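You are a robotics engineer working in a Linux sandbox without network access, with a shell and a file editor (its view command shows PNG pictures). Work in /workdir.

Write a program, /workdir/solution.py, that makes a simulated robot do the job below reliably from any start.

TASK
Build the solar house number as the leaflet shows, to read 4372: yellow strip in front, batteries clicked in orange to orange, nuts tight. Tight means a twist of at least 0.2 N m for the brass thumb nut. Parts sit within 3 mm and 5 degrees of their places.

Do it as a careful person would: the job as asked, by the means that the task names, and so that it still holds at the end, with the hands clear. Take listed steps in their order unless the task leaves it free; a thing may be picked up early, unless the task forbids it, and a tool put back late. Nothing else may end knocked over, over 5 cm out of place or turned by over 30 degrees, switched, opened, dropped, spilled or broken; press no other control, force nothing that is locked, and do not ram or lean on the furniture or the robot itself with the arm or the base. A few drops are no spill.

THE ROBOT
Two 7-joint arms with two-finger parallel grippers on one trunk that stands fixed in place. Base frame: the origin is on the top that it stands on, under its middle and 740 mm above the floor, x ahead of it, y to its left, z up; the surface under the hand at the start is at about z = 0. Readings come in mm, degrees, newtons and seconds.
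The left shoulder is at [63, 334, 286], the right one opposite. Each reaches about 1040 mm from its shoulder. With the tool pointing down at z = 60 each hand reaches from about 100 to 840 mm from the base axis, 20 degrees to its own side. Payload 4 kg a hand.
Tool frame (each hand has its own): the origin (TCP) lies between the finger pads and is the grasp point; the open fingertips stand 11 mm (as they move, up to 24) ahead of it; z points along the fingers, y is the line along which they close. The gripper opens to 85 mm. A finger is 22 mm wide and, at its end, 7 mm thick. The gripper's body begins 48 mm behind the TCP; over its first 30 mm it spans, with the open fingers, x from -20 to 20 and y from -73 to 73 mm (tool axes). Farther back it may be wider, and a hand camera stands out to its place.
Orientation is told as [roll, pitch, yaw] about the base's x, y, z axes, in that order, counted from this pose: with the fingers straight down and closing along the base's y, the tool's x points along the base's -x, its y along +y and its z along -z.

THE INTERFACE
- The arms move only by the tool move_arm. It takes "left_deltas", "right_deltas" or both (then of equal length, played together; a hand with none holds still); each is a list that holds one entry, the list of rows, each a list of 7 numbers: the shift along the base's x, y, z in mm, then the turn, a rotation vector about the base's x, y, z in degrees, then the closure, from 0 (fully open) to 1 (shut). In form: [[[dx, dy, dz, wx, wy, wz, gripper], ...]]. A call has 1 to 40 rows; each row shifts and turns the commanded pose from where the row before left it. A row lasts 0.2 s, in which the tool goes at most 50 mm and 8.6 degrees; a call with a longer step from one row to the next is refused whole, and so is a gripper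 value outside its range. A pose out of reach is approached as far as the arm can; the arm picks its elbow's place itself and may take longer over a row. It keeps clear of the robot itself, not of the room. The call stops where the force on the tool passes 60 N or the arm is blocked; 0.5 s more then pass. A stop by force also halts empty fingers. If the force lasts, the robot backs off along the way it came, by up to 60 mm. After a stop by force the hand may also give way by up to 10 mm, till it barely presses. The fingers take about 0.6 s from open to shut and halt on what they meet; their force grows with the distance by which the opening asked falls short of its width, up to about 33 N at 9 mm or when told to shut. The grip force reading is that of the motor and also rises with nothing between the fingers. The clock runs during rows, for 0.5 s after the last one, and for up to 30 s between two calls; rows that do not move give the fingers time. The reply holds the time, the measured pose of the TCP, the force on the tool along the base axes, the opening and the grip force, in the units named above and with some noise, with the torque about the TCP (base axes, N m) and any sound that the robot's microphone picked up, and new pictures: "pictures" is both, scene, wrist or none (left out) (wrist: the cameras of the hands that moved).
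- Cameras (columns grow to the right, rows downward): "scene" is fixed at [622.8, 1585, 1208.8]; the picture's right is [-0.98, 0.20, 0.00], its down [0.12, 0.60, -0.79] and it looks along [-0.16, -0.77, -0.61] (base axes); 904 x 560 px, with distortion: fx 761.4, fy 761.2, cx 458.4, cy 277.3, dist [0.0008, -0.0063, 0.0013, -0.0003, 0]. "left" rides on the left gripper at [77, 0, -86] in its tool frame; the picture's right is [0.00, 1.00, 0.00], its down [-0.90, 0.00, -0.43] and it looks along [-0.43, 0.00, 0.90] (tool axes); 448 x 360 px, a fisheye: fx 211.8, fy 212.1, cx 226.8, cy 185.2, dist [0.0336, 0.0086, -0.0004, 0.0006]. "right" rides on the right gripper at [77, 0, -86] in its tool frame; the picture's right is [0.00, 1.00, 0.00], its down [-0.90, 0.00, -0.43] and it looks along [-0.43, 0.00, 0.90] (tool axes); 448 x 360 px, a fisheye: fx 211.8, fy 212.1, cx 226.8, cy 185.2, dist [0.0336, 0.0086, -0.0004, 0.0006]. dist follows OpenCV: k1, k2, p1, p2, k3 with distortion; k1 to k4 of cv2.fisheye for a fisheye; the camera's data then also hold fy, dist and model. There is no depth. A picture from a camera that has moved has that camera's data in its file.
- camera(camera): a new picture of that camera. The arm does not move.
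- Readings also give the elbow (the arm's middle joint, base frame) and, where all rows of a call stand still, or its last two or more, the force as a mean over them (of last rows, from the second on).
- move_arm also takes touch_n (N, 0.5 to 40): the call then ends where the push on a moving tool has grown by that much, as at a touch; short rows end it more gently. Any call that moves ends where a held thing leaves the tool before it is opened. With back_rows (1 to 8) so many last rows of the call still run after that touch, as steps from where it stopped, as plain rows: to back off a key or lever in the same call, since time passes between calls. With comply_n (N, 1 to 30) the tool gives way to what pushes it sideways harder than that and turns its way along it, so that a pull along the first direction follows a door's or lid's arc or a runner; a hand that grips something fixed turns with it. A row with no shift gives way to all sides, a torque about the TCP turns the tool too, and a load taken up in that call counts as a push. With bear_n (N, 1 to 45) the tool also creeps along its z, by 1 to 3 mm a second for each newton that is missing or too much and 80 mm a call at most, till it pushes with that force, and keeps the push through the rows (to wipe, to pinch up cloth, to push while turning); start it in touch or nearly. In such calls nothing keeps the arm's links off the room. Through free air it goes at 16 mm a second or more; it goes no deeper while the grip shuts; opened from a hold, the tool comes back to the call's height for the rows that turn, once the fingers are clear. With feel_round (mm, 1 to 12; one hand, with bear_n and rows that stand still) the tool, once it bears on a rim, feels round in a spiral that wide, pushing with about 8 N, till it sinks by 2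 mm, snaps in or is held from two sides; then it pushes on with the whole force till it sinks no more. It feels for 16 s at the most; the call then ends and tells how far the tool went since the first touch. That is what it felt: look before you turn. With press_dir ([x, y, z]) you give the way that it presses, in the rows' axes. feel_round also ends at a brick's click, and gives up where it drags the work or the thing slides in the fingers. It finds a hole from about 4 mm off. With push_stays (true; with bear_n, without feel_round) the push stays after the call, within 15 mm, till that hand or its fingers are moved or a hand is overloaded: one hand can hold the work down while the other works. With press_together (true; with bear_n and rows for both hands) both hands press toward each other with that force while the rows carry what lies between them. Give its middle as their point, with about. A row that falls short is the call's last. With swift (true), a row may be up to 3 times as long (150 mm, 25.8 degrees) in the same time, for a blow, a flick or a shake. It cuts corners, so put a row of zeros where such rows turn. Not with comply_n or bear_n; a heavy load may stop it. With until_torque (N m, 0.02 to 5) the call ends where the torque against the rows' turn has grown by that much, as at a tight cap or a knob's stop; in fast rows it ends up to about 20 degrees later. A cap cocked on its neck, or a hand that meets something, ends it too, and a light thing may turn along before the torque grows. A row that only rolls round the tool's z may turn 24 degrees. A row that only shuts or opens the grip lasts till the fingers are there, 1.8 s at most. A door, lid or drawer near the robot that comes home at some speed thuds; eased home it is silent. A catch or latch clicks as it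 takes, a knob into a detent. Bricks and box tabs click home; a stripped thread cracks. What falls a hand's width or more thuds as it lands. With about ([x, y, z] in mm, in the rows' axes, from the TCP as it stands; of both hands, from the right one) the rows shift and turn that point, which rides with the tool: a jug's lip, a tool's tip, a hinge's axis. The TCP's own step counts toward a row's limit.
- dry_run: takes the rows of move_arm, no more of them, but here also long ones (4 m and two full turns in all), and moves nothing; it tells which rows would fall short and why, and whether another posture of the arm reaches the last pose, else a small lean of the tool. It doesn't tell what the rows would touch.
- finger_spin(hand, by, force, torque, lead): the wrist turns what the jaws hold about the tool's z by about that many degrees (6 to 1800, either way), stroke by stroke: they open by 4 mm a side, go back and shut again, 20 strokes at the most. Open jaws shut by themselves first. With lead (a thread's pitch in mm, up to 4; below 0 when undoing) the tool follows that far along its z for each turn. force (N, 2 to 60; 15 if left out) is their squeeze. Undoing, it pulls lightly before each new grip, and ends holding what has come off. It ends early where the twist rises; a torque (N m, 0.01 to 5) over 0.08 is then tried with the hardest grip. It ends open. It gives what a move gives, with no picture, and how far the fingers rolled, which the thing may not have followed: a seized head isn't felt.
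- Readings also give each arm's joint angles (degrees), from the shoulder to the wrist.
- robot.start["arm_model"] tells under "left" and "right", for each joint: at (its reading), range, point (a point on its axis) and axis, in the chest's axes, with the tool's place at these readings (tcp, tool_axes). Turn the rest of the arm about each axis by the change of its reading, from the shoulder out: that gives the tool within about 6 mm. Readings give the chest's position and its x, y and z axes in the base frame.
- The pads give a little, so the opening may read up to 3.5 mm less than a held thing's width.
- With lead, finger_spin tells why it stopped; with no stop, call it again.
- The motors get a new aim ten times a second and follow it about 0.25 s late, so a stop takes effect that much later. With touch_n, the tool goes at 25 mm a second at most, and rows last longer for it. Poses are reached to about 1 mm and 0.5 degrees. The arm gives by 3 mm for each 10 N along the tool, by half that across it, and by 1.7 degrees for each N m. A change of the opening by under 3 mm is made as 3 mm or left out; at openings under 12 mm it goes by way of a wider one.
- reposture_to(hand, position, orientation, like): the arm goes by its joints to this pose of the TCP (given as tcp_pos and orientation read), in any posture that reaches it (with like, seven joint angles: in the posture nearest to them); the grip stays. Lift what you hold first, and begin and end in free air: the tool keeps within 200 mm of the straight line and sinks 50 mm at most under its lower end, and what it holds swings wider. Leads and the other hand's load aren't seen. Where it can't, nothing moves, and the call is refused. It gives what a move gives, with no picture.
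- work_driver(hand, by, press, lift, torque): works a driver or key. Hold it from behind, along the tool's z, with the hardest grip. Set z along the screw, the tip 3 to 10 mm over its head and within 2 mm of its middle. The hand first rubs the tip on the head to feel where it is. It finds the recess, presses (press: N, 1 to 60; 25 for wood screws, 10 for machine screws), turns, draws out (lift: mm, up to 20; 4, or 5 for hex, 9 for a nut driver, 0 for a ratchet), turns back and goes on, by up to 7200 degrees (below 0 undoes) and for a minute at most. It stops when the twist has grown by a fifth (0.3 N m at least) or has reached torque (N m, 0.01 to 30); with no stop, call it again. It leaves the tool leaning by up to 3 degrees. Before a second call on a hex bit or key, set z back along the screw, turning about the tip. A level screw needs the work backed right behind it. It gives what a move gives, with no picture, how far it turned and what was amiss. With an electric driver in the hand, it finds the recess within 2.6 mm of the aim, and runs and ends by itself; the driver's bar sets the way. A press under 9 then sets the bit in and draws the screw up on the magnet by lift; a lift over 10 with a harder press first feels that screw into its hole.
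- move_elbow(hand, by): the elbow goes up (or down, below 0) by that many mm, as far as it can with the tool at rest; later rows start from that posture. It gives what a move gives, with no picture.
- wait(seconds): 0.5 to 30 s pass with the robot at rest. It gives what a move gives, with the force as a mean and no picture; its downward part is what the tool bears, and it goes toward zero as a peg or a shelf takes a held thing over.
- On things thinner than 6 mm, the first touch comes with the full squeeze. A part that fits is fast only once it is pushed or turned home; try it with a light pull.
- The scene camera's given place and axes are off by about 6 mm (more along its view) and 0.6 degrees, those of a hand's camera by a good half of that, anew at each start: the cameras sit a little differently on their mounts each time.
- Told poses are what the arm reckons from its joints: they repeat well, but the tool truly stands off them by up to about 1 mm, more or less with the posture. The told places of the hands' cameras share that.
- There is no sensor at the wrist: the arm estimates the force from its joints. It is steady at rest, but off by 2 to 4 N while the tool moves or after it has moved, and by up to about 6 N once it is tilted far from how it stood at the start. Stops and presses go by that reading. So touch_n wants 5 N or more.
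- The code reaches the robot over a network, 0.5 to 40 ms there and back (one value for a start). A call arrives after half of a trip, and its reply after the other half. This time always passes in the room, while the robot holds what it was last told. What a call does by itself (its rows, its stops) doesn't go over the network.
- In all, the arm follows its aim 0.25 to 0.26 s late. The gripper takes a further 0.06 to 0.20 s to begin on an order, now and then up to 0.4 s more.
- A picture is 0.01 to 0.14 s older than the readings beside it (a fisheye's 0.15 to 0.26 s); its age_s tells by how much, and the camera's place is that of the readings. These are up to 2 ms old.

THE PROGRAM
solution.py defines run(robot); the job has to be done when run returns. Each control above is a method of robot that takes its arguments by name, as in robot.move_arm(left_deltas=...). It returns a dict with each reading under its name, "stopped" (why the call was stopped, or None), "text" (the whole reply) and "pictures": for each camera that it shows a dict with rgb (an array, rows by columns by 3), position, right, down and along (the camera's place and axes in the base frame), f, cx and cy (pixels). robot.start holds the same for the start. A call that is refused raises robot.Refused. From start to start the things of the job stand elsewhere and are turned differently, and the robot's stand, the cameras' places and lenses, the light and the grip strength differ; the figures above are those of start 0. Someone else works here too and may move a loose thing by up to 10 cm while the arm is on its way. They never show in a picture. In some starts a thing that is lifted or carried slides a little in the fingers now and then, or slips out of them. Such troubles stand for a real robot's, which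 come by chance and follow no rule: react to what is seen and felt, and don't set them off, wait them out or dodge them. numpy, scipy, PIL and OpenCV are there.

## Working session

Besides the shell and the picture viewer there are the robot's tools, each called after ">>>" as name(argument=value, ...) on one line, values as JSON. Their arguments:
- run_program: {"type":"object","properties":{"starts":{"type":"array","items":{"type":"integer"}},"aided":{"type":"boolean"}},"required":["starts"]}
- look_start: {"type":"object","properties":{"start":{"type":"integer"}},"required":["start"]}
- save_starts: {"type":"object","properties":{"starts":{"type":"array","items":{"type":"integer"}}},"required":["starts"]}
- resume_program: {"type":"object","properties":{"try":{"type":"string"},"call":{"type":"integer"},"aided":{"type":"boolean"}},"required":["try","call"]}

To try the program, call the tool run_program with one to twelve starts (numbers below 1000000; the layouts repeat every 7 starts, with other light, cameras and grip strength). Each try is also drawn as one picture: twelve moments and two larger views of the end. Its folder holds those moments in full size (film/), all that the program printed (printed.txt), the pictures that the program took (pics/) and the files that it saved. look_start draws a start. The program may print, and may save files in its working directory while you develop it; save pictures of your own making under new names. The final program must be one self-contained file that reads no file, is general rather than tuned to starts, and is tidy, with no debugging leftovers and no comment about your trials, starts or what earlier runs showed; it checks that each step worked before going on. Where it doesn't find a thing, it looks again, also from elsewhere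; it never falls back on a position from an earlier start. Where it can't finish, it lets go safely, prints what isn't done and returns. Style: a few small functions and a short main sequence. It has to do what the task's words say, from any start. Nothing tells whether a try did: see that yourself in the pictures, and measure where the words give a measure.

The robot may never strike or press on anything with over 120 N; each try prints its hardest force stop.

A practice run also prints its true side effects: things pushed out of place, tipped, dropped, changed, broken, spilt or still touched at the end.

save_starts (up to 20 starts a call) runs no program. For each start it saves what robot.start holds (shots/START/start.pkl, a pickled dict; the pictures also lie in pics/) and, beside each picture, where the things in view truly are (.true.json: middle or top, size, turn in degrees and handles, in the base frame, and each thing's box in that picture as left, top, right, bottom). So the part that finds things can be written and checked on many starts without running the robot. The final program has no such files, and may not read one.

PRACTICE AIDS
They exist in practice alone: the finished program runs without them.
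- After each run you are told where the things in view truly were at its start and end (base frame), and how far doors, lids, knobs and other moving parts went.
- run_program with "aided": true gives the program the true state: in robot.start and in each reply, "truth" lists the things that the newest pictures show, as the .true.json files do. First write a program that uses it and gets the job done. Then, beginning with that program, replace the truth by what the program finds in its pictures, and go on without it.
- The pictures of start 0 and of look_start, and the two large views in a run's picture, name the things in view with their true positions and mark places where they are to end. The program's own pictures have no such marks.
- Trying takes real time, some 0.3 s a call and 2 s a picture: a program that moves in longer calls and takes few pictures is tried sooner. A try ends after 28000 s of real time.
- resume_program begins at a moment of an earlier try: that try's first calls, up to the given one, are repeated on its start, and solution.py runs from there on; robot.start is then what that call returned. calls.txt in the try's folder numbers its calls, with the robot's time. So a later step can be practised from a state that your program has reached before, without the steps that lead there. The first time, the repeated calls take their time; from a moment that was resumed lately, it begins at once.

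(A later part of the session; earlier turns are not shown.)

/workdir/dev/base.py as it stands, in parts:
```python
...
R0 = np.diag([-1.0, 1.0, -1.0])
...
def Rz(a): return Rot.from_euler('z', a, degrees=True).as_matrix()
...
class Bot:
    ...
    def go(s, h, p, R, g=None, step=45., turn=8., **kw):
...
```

View /workdir/v/a.png

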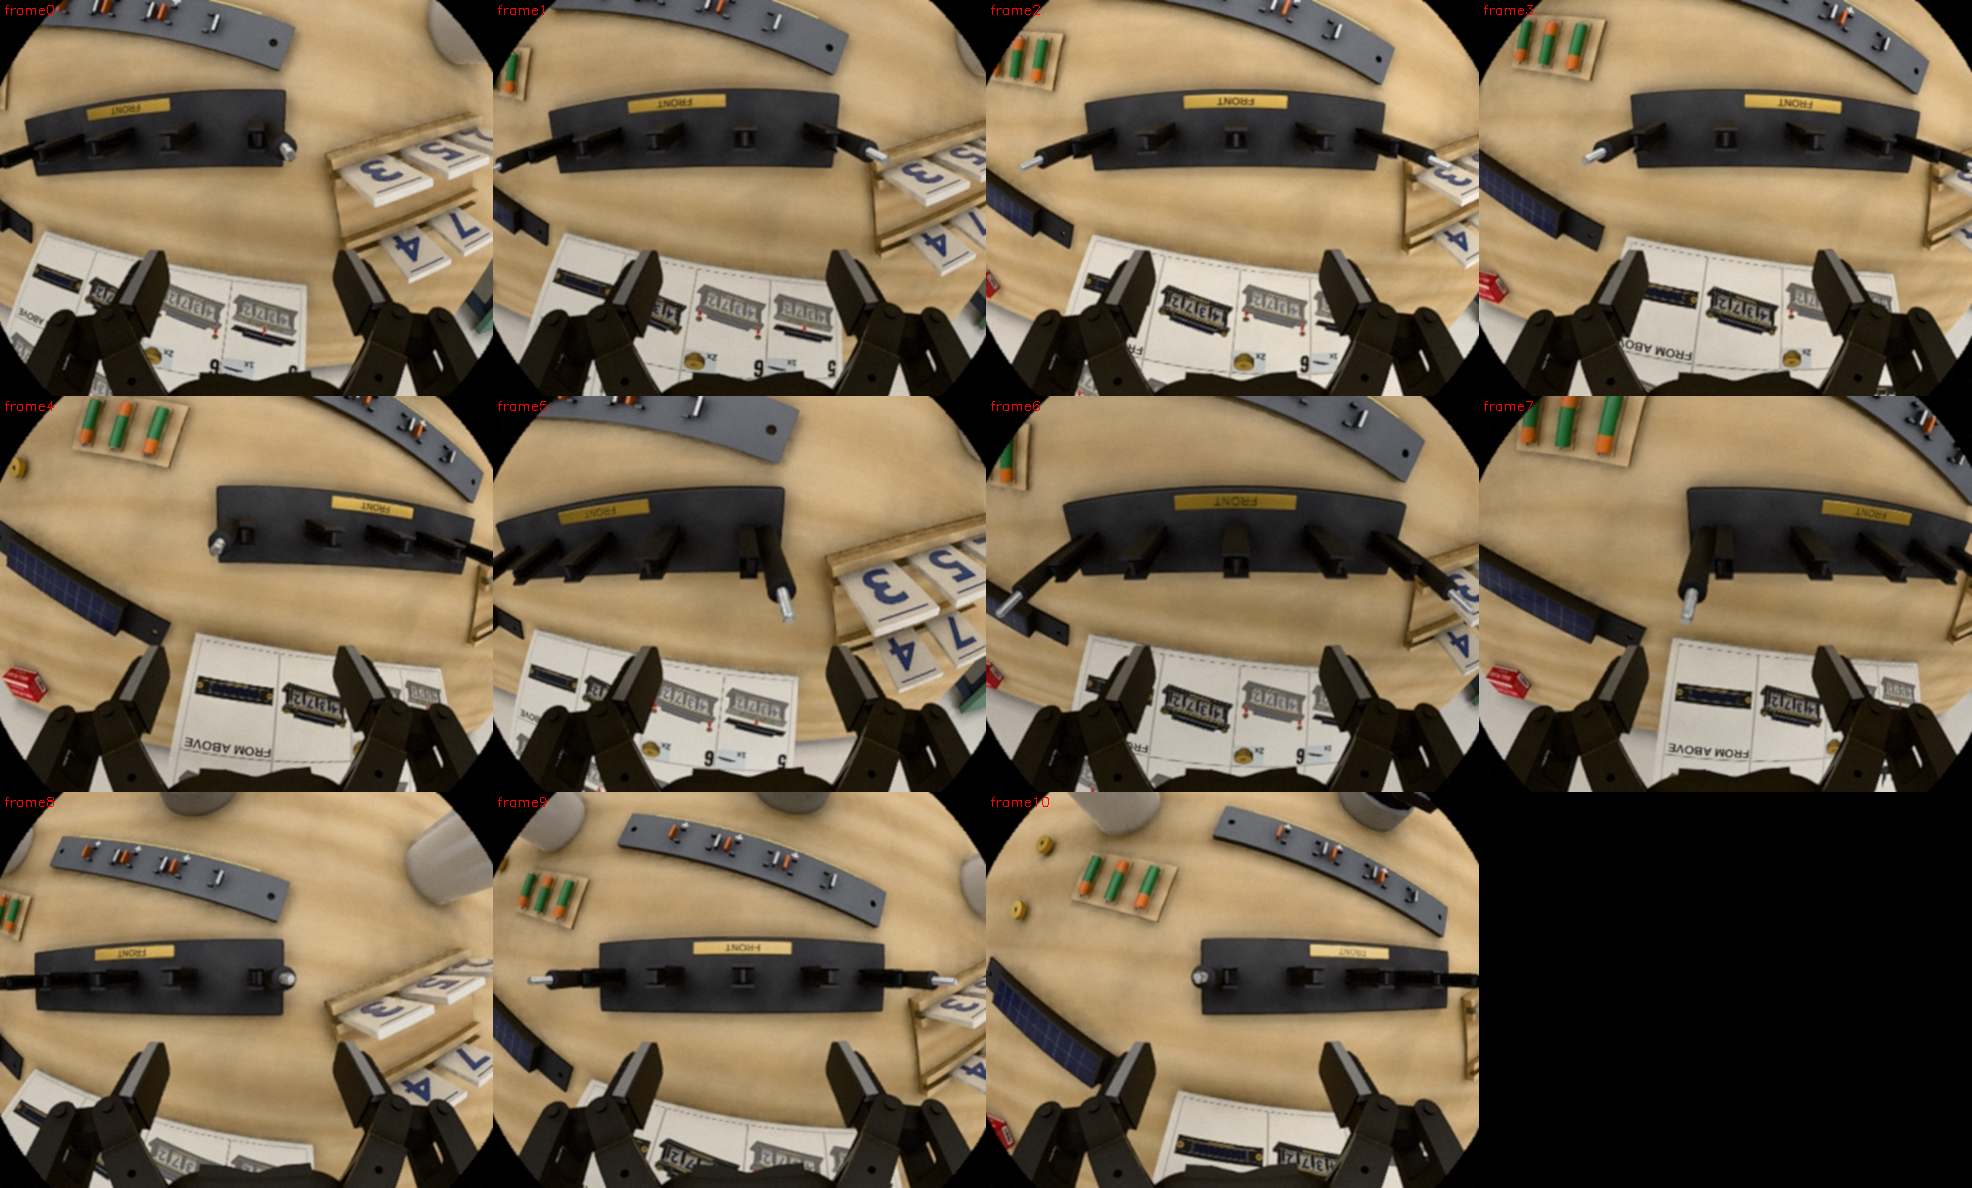

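View /workdir/v/b.png

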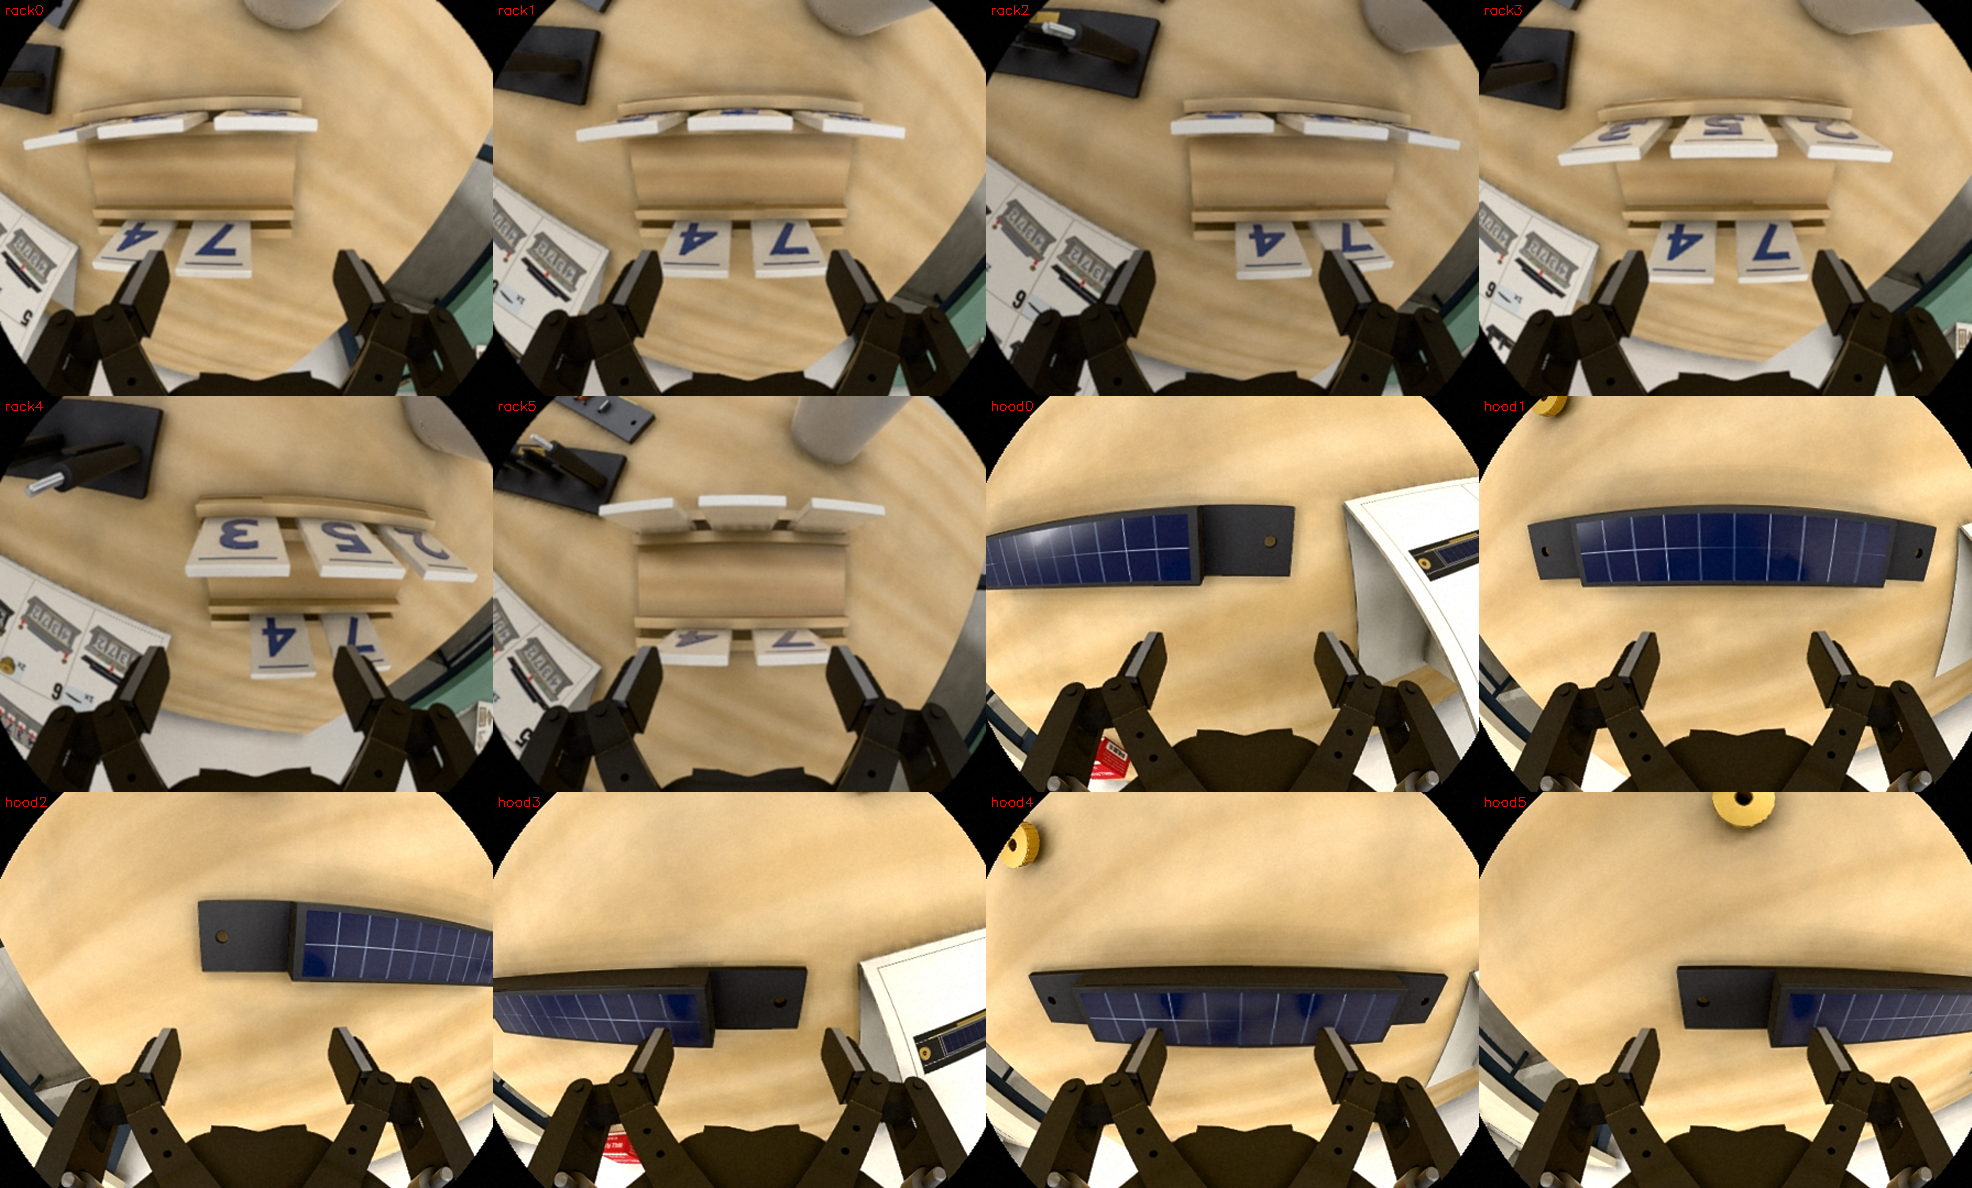

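View /workdir/v/c.png

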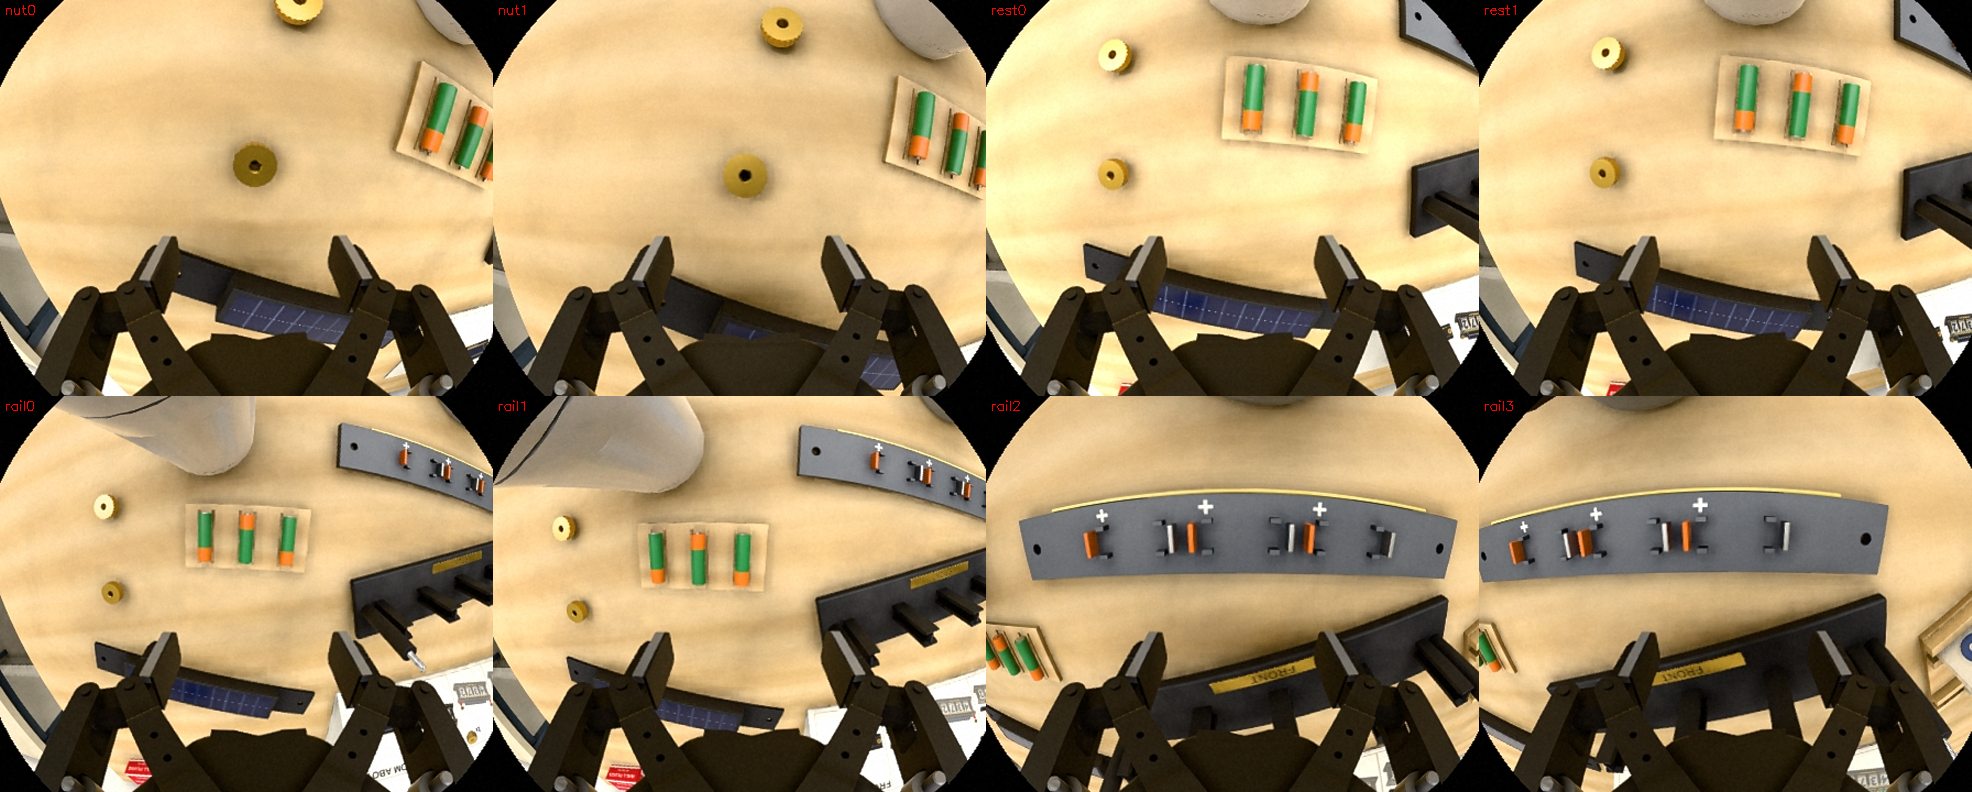

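```bash
cd /workdir; cat > dev/kin0.py <<'EOF'
import pickle, numpy as np
from scipy.spatial.transform import Rotation as Rot
np.set_printoptions(precision=2,suppress=True,linewidth=160)
def fk(m,q):
    R=np.eye(3);t=np.zeros(3);P=[];A=[]
    for a,p,q0,qq in zip(m['axis'],m['point'],m['at'],q):
        a=np.array(a)/np.linalg.norm(a);p=np.array(p)
        P.append(R@p+t);A.append(R@a)
        Q=Rot.from_rotvec(a*np.radians(qq-q0)).as_matrix()
        t=R@(p-Q@p)+t;R=R@Q
    return R@np.array(m['tcp'])+t,R@np.array(m['tool_axes']).T,np.array(P),np.array(A)
if __name__=='__main__':
  for i in (0,4,9):
    d=pickle.load(open(f'shots/{i}/start.pkl','rb'))
    for h in ('left','right'):
        m=d['arm_model'][h]
        p,R,P,A=fk(m,np.zeros(7))
        print(i,h,p,R.round(3).tolist());print(np.hstack([P,A]))
        for j in range(1,5):
            e=pickle.load(open(f'shots/{j}/start.pkl','rb'))
            print(fk(m,e[h+'_joint angles'])[0]+[0,0,285.8]-e[h+'_tcp_pos'])
EOF
python3 dev/kin0.py | head -60
```

```text
0 left [  59.94  328.56 1044.67] [[-1.0, 0.0, -0.0], [-0.0, -1.0, 0.0], [-0.0, 0.0, 1.0]]
[[  60.    330.   -128.3     0.      0.     -1.  ]
 [  60.02  335.38    0.     -0.      1.      0.  ]
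 [  60.01  341.7   210.37   -0.      0.      1.  ]
 [  60.    335.34  420.79   -0.      1.      0.  ]
 [  60.02  328.95  629.28    0.     -0.      1.  ]
 [  59.99  328.83  735.17   -0.      1.     -0.  ]
 [  59.96  328.6   902.67   -0.      0.      1.  ]]
[-0.31  0.43  0.44]
[0.06 0.23 0.27]
[-0.43 -0.04  0.13]
[-0.15 -0.58  0.19]
0 right [  60.08 -328.55 1044.7 ] [[-1.0, -0.0, 0.0], [0.0, -1.0, 0.0], [0.0, 0.0, 1.0]]
[[  60.   -330.   -128.3     0.      0.      1.  ]
 [  59.95 -335.37   -0.      0.      1.      0.  ]
 [  59.94 -341.76  210.47   -0.     -0.     -1.  ]
 [  59.98 -335.41  420.83    0.      1.     -0.  ]
 [  60.   -329.02  629.25   -0.     -0.     -1.  ]
 [  59.97 -328.78  735.2     0.      1.     -0.  ]
 [  60.04 -328.58  902.7    -0.     -0.     -1.  ]]
[ 0.33 -0.44  0.01]
[-0.25  0.04  0.3 ]
[-0.19  0.19  0.55]
[-0.11 -0.3   0.18]
4 left [  60.02  328.71 1044.61] [[-1.0, -0.0, 0.0], [0.0, -1.0, 0.0], [0.0, 0.0, 1.0]]
[[  60.    330.   -128.3     0.      0.     -1.  ]
 [  59.99  335.41    0.      0.      1.      0.  ]
 [  59.96  341.74  210.4     0.     -0.      1.  ]
 [  59.97  335.34  420.75    0.      1.     -0.  ]
 [  59.96  328.97  629.19    0.      0.      1.  ]
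 [  59.98  328.83  735.11    0.      1.     -0.  ]
 [  59.98  328.71  902.51    0.      0.      1.  ]]
[-0.39  0.36  0.39]
[-0.03  0.24  0.23]
[-0.46 -0.2   0.08]
[-0.21 -0.53  0.15]
4 right [  60.01 -328.54 1044.63] [[-1.0, -0.0, -0.0], [0.0, -1.0, 0.0], [-0.0, 0.0, 1.0]]
[[  60.   -330.   -128.3     0.      0.      1.  ]
 [  60.01 -335.42    0.     -0.      1.      0.  ]
 [  60.02 -341.69  210.42    0.     -0.     -1.  ]
 [  60.03 -335.32  420.77    0.      1.     -0.  ]
 [  59.98 -328.86  629.23    0.     -0.     -1.  ]
 [  60.04 -328.71  735.13    0.      1.     -0.  ]
 [  60.01 -328.51  902.53    0.     -0.     -1.  ]]
[ 0.34 -0.22 -0.06]
[-0.12  0.2   0.23]
[-0.19  0.41  0.48]
[-0.13 -0.15  0.14]
9 left [  59.83  328.68 1044.58] [[-1.0, 0.0, -0.0], [-0.0, -1.0, 0.0], [-0.0, 0.0, 1.0]]
[[  60.    330.   -128.3     0.      0.     -1.  ]
 [  60.01  335.41   -0.      0.      1.      0.  ]
 [  59.96  341.76  210.39   -0.      0.      1.  ]
 [  59.98  335.38  420.75    0.      1.     -0.  ]
 [  59.93  329.01  629.18   -0.      0.      1.  ]
 [  59.89  328.86  735.08   -0.      1.     -0.  ]
 [  59.83  328.67  902.58   -0.      0.      1.  ]]
[-0.29  0.42  0.48]
[0.05 0.2  0.31]
[-0.42 -0.07  0.18]
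[-0.13 -0.61  0.24]
```

```bash
cd /workdir; cat > dev/e3.py <<'EOF'
def run(robot):
    b = Bot(robot)
    def dry(h,p,R):
        rows=b.rows(h,p,R,step=1e4,turn=1e4)
        t=time.time()
        try:
            r=robot.dry_run(**{h+'_deltas':[rows]})
            print(h,p,{k:v for k,v in r.items() if k not in('truth','pictures')},round(time.time()-t,2))
        except robot.Refused as e: print('refused',e)
    dry('left',[300,200,100],R0)
    dry('left',[0,-156,25],R0)
    dry('left',[0,-156,25],Rz(-90)@R0)
    dry('left',[28,-235,25],Rz(-160)@R0)
    dry('right',[28,-235,25],Rz(90)@R0)
    dry('right',[6,-393,25],Rz(0)@R0)
    dry('left',[-91,75,25],Rz(-120)@R0)
    dry('left',[1,106,25],Rz(-120)@R0)
    dry('left',[0,0,25],R0)
    dry('left',[200,0,-100],R0)
    t=time.time()
    r=robot.reposture_to(hand='left',position=[300,400,300],orientation=[0,0,0],like=[-15,20,0,90,0,70,100])
    print(r['text'],time.time()-t)
    try:
        r=robot.reposture_to(hand='left',position=[0,0,300],orientation=[0,0,0],like=[-15,20,0,90,0,70,100])
        print(r['text'],time.time()-t)
    except robot.Refused as e: print('refused',e)
    try:
        r=robot.reposture_to(hand='left',position=[0,-156,200],orientation=[0,0,-90])
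        print(r['text'],time.time()-t)
    except robot.Refused as e: print('refused',e)
EOF
cat dev/base.py dev/e3.py > solution.py
```

```text
(no output)
```

>>> run_program(starts=[2])

```text
start 2: the program ran to its end; ended at 10 s after 13 calls; force stops 0; side effects: none; picture: runs/004_start2/film.png
truly, at the start (base frame, mm): house number frame middle [250.0, 48.0, 65.0], turned -72.0 degrees; number four tile middle [337.0, 372.0, 53.0], turned -91.0 degrees; number three tile middle [226.0, 335.0, 53.0], turned -91.0 degrees; number seven tile middle [338.0, 452.0, 53.0], turned -91.0 degrees; number two tile middle [228.0, 491.0, 53.0], turned -91.0 degrees; lamp rail middle [108.0, 58.0, 11.0], turned -92.0 degrees; solar panel hood middle [278.0, -310.0, 12.0], turned -87.0 degrees; solar light battery middle [0.0, -156.0, 13.0], turned 19.0 degrees; solar light battery middle [14.0, -196.0, 13.0], turned -161.0 degrees; solar light battery middle [28.0, -235.0, 13.0], turned 19.0 degrees; brass thumb nut middle [124.0, -264.0, 8.0], turned -116.0 degrees; brass thumb nut middle [6.0, -393.0, 8.0], turned -109.0 degrees; leaflet middle [531.0, 50.0, 133.0], turned -88.0 degrees; number five tile middle [227.0, 413.0, 53.0], turned -91.0 degrees; grooved tile rack middle [283.0, 413.0, 11.0], turned -91.0 degrees
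truly, at the end (base frame, mm): house number frame middle [250.0, 48.0, 65.0], turned -72.0 degrees; number four tile middle [337.0, 372.0, 53.0], turned -91.0 degrees; number three tile middle [226.0, 335.0, 53.0], turned -91.0 degrees; number seven tile middle [338.0, 452.0, 53.0], turned -91.0 degrees; number two tile middle [228.0, 491.0, 53.0], turned -91.0 degrees; lamp rail middle [108.0, 58.0, 11.0], turned -92.0 degrees; solar panel hood middle [278.0, -310.0, 12.0], turned -87.0 degrees; solar light battery middle [0.0, -156.0, 13.0], turned 19.0 degrees; solar light battery middle [14.0, -196.0, 13.0], turned -161.0 degrees; solar light battery middle [28.0, -235.0, 13.0], turned 19.0 degrees; brass thumb nut middle [124.0, -264.0, 8.0], turned -116.0 degrees; brass thumb nut middle [6.0, -393.0, 8.0], turned -109.0 degrees; cell rest middle [14.0, -196.0, 4.0], turned -71.0 degrees; leaflet middle [531.0, 50.0, 133.0], turned -88.0 degrees
mm and 0.0 degrees; no clear posture reaches the last pose from here)"} 0.54
left [-91, 75, 25] {'stopped': None, 'text': "left hand would fall short: row 1 (row 1: the arm would meet the robot's body; short by 40.0 mm and 8.0 degrees; another posture of the arm reaches the last pose)", 'left hand would fall short': "row 1 (row 1: the arm would meet the robot's body; short by 40.0 mm and 8.0 degrees; another posture of the arm reaches the last pose)"} 1.0
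left [1, 106, 25] {'stopped': None, 'text': 'every row is in reach', 'every row is in reach': ''} 0.22
left [0, 0, 25] {'stopped': None, 'text': "left hand would fall short: row 1 (row 1: the arm would meet the robot's body; short by 104.0 mm and 0.0 degrees; no clear posture reaches the last pose from here)", 'left hand would fall short': "row 1 (row 1: the arm would meet the robot's body; short by 104.0 mm and 0.0 degrees; no clear posture reaches the last pose from here)"} 0.96
left [200, 0, -100] {'stopped': None, 'text': 'every row is in reach', 'every row is in reach': ''} 0.19
time_s: 5.1
left_tcp_pos: [300.3, 399.5, 299.8]
left_orientation: [0.1, -0.1, 0.2]
left_ft_force: [0.0, -2.1, -0.1]
left_ft_torque: [0.33, -0.01, 0.04]
left_grip_width: 85.2
left_grasp_force: 0.0
left_joint angles: [57.9, -18.6, 56.1, 115.7, 16.0, 75.5, 172.5]
left_elbow: [-1.9, 444.0, 686.1]
right_tcp_pos: [432.8, -156.2, 320.1]
right_orientation: [0.0, 0.0, 0.0]
right_ft_force: [0.0, 0.0, -0.3]
right_ft_torque: [0.01, -0.02, 0.01]
right_grip_width: 85.2
right_grasp_force: 0.1
right_joint angles: [-6.3, 19.2, -43.5, 86.4, 13.3, 79.7, 142.0]
right_elbow: [193.0, -352.0, 685.1]
chest position: [0.1, -0.0, 285.8]
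chest axes: [[1.0, 0.0, 0.0], [0.0, 1.0, 0.0], [0.0, 0.0, 1.0]] 10.984174966812134
refused it found no way there; nothing moved
time_s: 10.2
left_tcp_pos: [-0.5, -156.2, 200.4]
left_orientation: [-0.2, 0.0, -89.9]
left_ft_force: [1.9, -0.3, -1.5]
left_ft_torque: [0.14, 0.19, -0.07]
left_grip_width: 85.2
left_grasp_force: 0.1
left_joint angles: [71.0, 36.9, -43.7, 85.8, 26.4, 67.9, 151.0]
left_elbow: [147.9, 97.0, 625.2]
right_tcp_pos: [432.8, -156.2, 320.1]
right_orientation: [0.0, 0.0, 0.0]
right_ft_force: [0.0, 0.0, -0.4]
right_ft_torque: [0.02, 0.0, 0.01]
right_grip_width: 85.2
right_grasp_force: 0.0
right_joint angles: [-6.3, 19.2, -43.5, 86.4, 13.3, 79.7, 142.0]
right_elbow: [193.0, -352.0, 685.1]
chest position: [0.1, -0.0, 285.8]
chest axes: [[1.0, 0.0, 0.0], [0.0, 1.0, 0.0], [0.0, 0.0, 1.0]] 23.161824941635132
```

```bash
cd /workdir; head -c 3500 runs/004_start2/printed.txt; cat runs/004_start2/calls.txt
```

```text
left [300, 200, 100] {'stopped': None, 'text': 'every row is in reach', 'every row is in reach': ''} 0.34
left [0, -156, 25] {'stopped': None, 'text': 'every row is in reach', 'every row is in reach': ''} 0.17
left [0, -156, 25] {'stopped': None, 'text': 'every row is in reach', 'every row is in reach': ''} 0.19
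left [28, -235, 25] {'stopped': None, 'text': 'left hand would fall short: row 1 (row 1: joint 7 at its end (1 is at the shoulder); short by 88.0 mm and 22.0 degrees; no clear posture reaches the last pose from here; it does with the tool turned by [-28.0, -10.0, 0.0] degrees about the base axes)', 'left hand would fall short': 'row 1 (row 1: joint 7 at its end (1 is at the shoulder); short by 88.0 mm and 22.0 degrees; no clear posture reaches the last pose from here; it does with the tool turned by [-28.0, -10.0, 0.0] degrees about the base axes)'} 0.66
right [28, -235, 25] {'stopped': None, 'text': 'right hand would fall short: row 1 (row 1: joint 4 at its end (1 is at the shoulder); short by 189.0 mm and 34.0 degrees; no clear posture reaches the last pose from here; it does with the tool turned by [-21.0, -21.0, 0.0] degrees about the base axes)', 'right hand would fall short': 'row 1 (row 1: joint 4 at its end (1 is at the shoulder); short by 189.0 mm and 34.0 degrees; no clear posture reaches the last pose from here; it does with the tool turned by [-21.0, -21.0, 0.0] degrees about the base axes)'} 0.49
right [6, -393, 25] {'stopped': None, 'text': "right hand would fall short: row 1 (row 1: the arm would meet the robot's body; short by 272.0 mm and 0.0 degrees; no clear posture reaches the last pose from here)", 'right hand would fall short': "row 1 (row 1: the arm would meet the robot's body; short by 272.0 mm and 0.0 degrees; no clear posture reaches the last pose from here)"} 0.54
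left [-91, 75, 25] {'stopped': None, 'text': "left hand would fall short: row 1 (row 1: the arm would meet the robot's body; short by 40.0 mm and 8.0 degrees; another posture of the arm reaches the last pose)", 'left hand would fall short': "row 1 (row 1: the arm would meet the robot's body; short by 40.0 mm and 8.0 degrees; another posture of the arm reaches the last pose)"} 1.0
left [1, 106, 25] {'stopped': None, 'text': 'every row is in reach', 'every row is in reach': ''} 0.22
left [0, 0, 25] {'stopped': None, 'text': "left hand would fall short: row 1 (row 1: the arm would meet the robot's body; short by 104.0 mm and 0.0 degrees; no clear posture reaches the last pose from here)", 'left hand would fall short': "row 1 (row 1: the arm would meet the robot's body; short by 104.0 mm and 0.0 degrees; no clear posture reaches the last pose from here)"} 0.96
left [200, 0, -100] {'stopped': None, 'text': 'every row is in reach', 'every row is in reach': ''} 0.19
time_s: 5.1
left_tcp_pos: [300.3, 399.5, 299.8]
left_orientation: [0.1, -0.1, 0.2]
left_ft_force: [0.0, -2.1, -0.1]
left_ft_torque: [0.33, -0.01, 0.04]
left_grip_width: 85.2
left_grasp_force: 0.0
left_joint angles: [57.9, -18.6, 56.1, 115.7, 16.0, 75.5, 172.5]
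left_elbow: [-1.9, 444.0, 686.1]
right_tcp_pos: [432.8, -156.2, 320.1]
right_orientation: [0.0, 0.0, 0.0]
right_ft_force: [0.0, 0.0, -0.3]
right_ft_torque: [0.01, -0.02, 0.01]
right_grip_width: 85.2
right_grasp_force: 0.1
right_joint angles: [-6.3, 19.2, -43.5, 86.4, 13.3, 79.7, 142.0]
right_elbow: [193.0, -352.0, 685.1]
chest position: [0.1, -0.0, 285.8]
chest axes: [[1.0, 0.0, 0.0], [0.0, 1.0, 0.0], [0.0, 0.0, 1.0]] 10.98417496681 0.1 s dry_run
2 0.1 s dry_run
3 0.1 s dry_run
4 0.1 s dry_run
5 0.1 s dry_run
6 0.1 s dry_run
7 0.2 s dry_run
8 0.2 s dry_run
9 0.2 s dry_run
10 0.2 s dry_run
11 5.1 s reposture_to
12 10.2 s reposture_to
```

View /workdir/runs/004_start2/film.png

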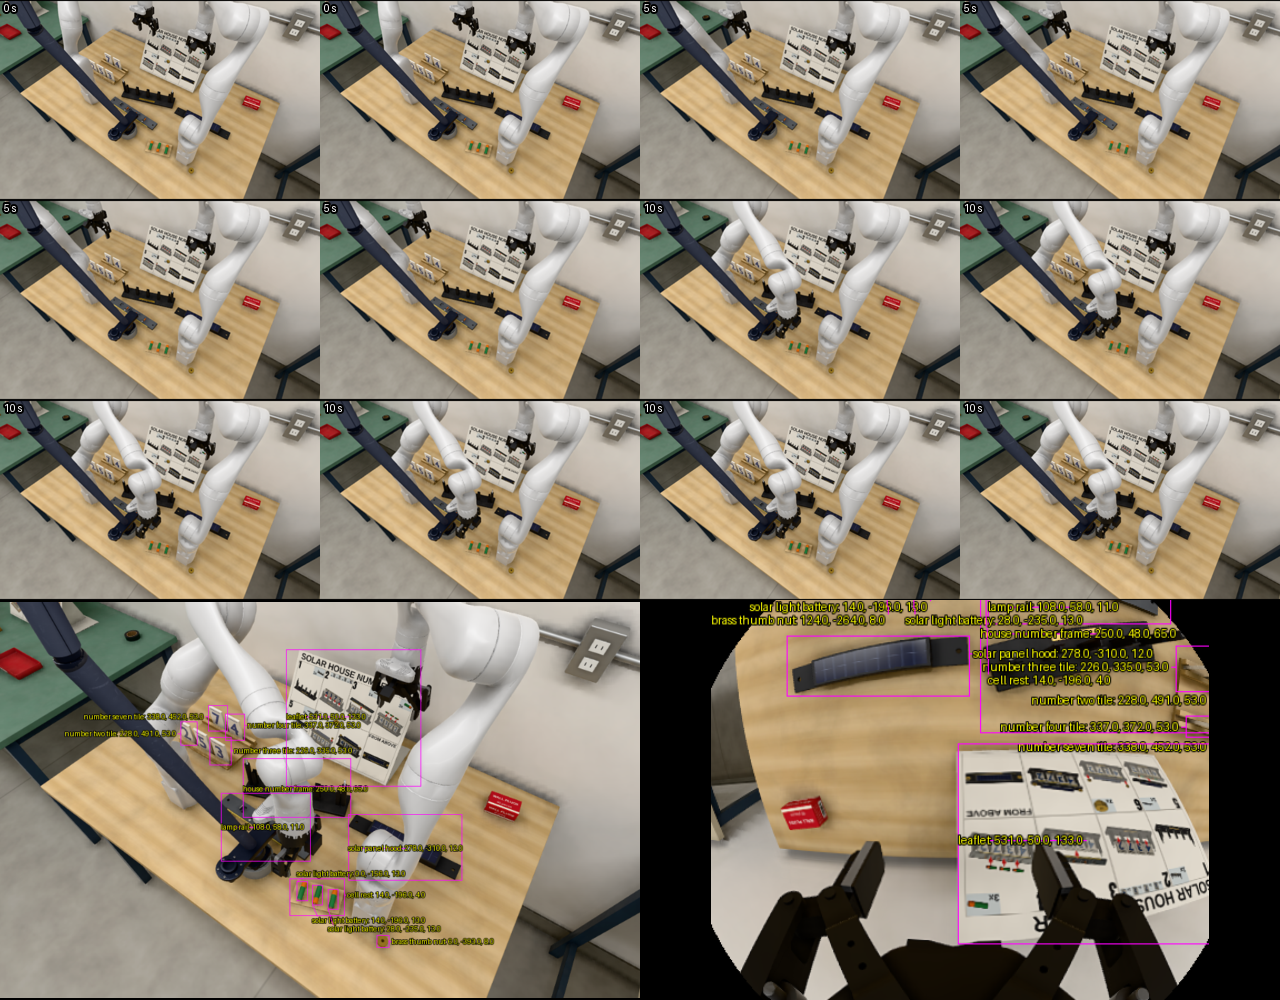

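```bash
cd /workdir; cat > dev/proj.py <<'EOF'
import numpy as np, cv2, pickle
def project(pic,P):
    P=np.atleast_2d(np.asarray(P,float))
    d=P-pic['position']; x=d@pic['right'];y=d@pic['down'];z=d@pic['along']
    k=pic['dist']
    if pic['model']=='fisheye':
        r=np.hypot(x,y)+1e-9;t=np.arctan2(r,z);td=t*(1+k[0]*t**2+k[1]*t**4+k[2]*t**6+k[3]*t**8)
        u,v=x/r*td,y/r*td
    else:
        a,b=x/z,y/z;r2=a*a+b*b;s=1+k[0]*r2+k[1]*r2*r2+k[4]*r2**3
        u=a*s+2*k[2]*a*b+k[3]*(r2+2*a*a);v=b*s+k[2]*(r2+2*b*b)+2*k[3]*a*b
    return np.stack([pic['cx']+pic['f']*u,pic['cy']+pic['fy']*v],-1)
def start(i): return pickle.load(open(f'/workdir/shots/{i}/start.pkl','rb'))
EOF
python3 - <<'EOF'
import sys; sys.path.insert(0,'dev')
from proj import *
out=[]
for i in (3,6,12,17,19,18):
    pic=start(i)['pictures']['scene']; im=pic['rgb'][:,:,::-1].copy()
    S=2; im=cv2.resize(im,None,fx=S,fy=S,interpolation=cv2.INTER_CUBIC)
    def line(P,c):
        uv=(project(pic,P)+.5)*S-.5
        cv2.polylines(im,[np.int32(uv*16)],False,c,1,cv2.LINE_AA,4)
    a=np.linspace(0,2*np.pi,40)
    for z in (0,50): line(np.c_[45*np.cos(a),45*np.sin(a),0*a+z],(0,255,0))
    for z in range(100,1000,100): line([[0,0,z],[-100,0,z],[-200,0,z]],(0,0,255))
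    for x in (0,-100,-200): line([[x,0,z] for z in range(0,1000,50)],(0,0,255))
    c=project(pic,[0,0,0])[0]*S
    x0=int(np.clip(c[0]-250,0,im.shape[1]-600))
    out.append(im[:,x0:x0+600])
cv2.imwrite('v/a.png',np.hstack(out[:3]));cv2.imwrite('v/b.png',np.hstack(out[3:]))
EOF
```

```text
(no output)
```

View /workdir/v/a.png

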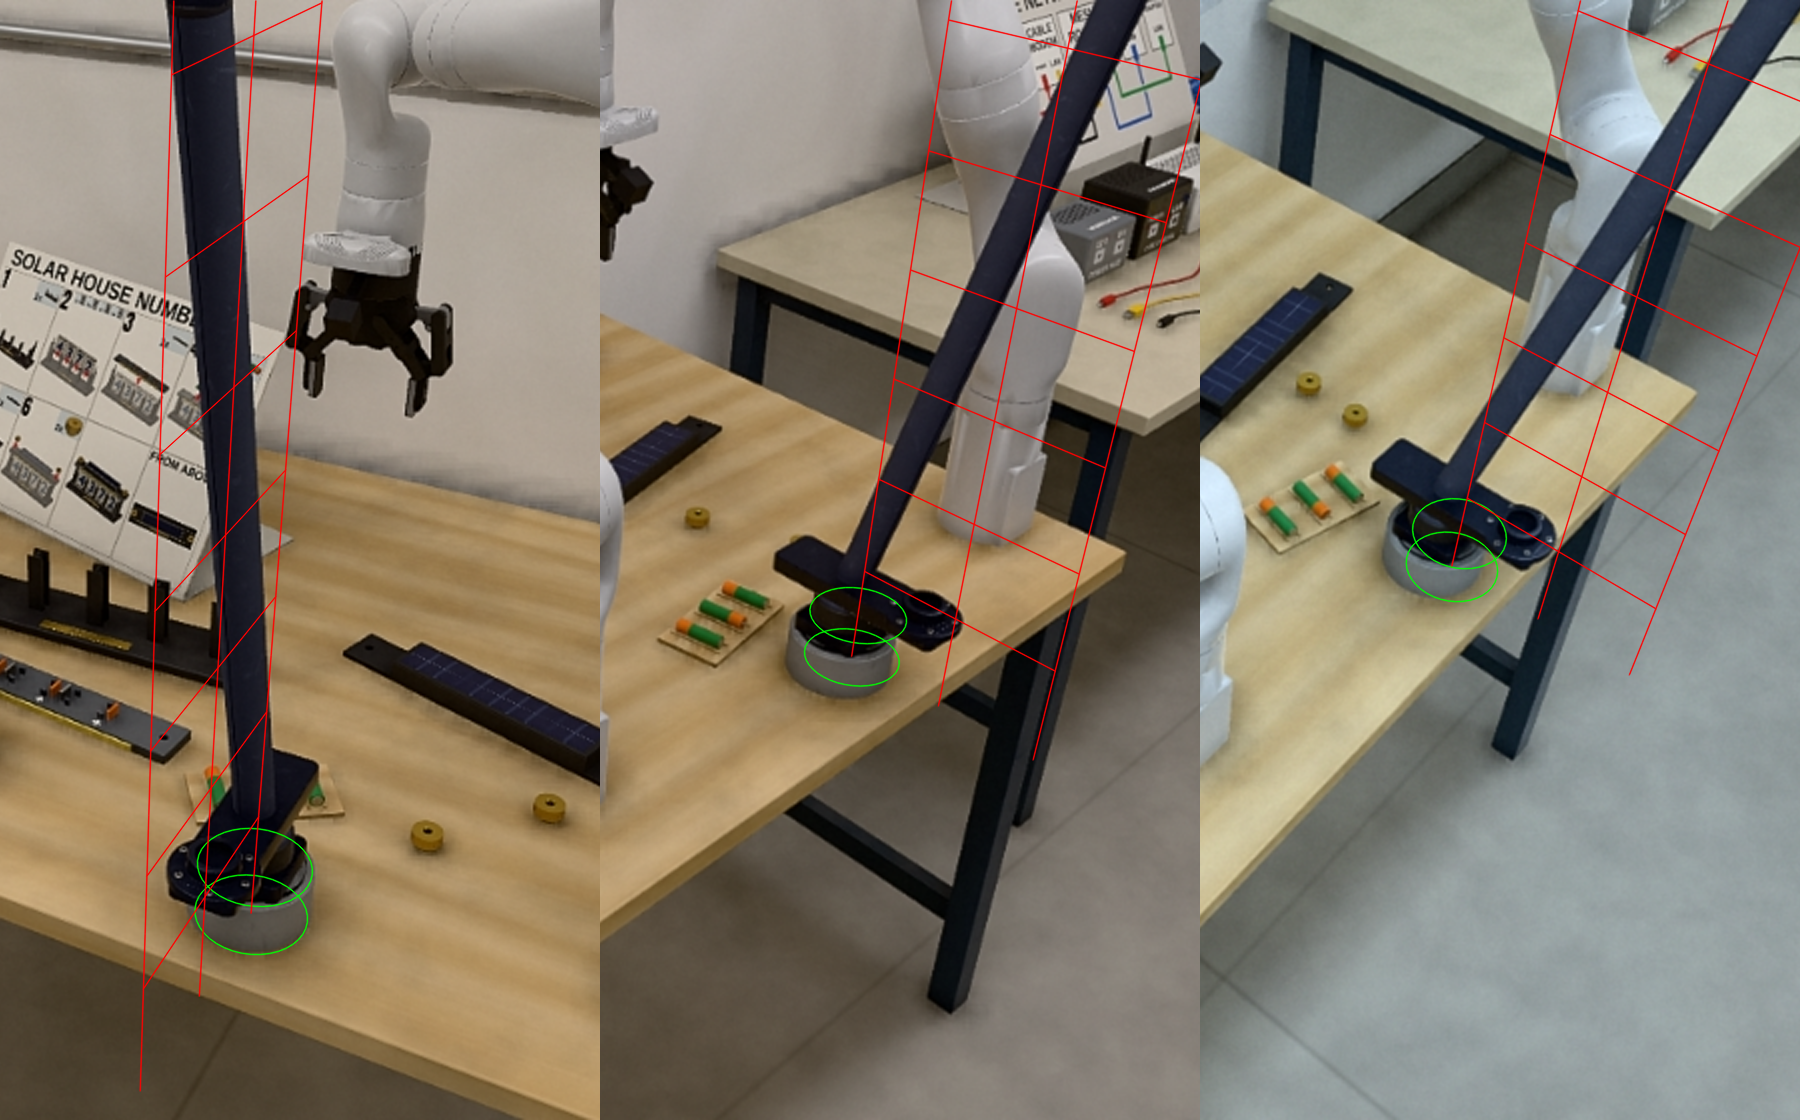

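```bash
cd /workdir; cat > dev/e4.py <<'EOF'
def run(robot):
    b = Bot(robot)
    T0=time.time(); print('begin',T0%10000)
    def tm(name,f):
        t=time.time(); s=b.last['time_s']; r=f()
        if 'time_s' in r: b.last=r
        print(name,'real %.1f sim %.1f'%(time.time()-t,b.last['time_s']-s), b.last['left_joint angles'],b.last['left_tcp_pos'],b.last['left_orientation'])
    tm('wait',lambda:robot.wait(seconds=5))
    tm('cam',lambda:robot.camera(camera='left'))
    tm('cam',lambda:robot.camera(camera='left'))
    tm('cam scene',lambda:robot.camera(camera='scene'))
    tm('go',lambda:b.go('left',[380,400,380],R0))
    tm('go',lambda:b.go('left',[380,400,380],Rz(60)@R0))
    tm('go',lambda:b.go('left',[300,600,380],Rz(120)@R0))
    q=b.last['left_joint angles']
    tm('rep small',lambda:robot.reposture_to(hand='left',position=[300,580,380],orientation=[0,0,120],like=q))
    tm('rep mid',lambda:robot.reposture_to(hand='left',position=[380,330,380],orientation=[0,0,120],like=[0,5,0,85,0,90,-60]))
    tm('rep roll',lambda:robot.reposture_to(hand='left',position=[380,330,380],orientation=[0,0,-120],like=[0,5,0,85,0,90,60]))
    tm('go',lambda:b.go('left',[380,330,300],Rz(-120)@R0))
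    tm('go',lambda:b.go('left',[300,150,300],Rz(-120)@R0))
    tm('go',lambda:b.go('left',[300,500,300],Rz(-120)@R0))
    tm('go',lambda:b.go('left',[300,500,300],Rz(-60)@R0))
    tm('go',lambda:b.go('left',[300,500,300],Rz(0)@R0))
    tm('go',lambda:b.go('left',[300,500,300],Rz(45)@R0))
    tm('go',lambda:b.go('left',[300,500,300],Rz(-60)@R0))
    tm('elb',lambda:robot.move_elbow(hand='left',by=50))
    print('end',time.time()%10000)
EOF
cat dev/base.py dev/e4.py > solution.py; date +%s | awk '{print $1%10000}'
```

```text
9868
```

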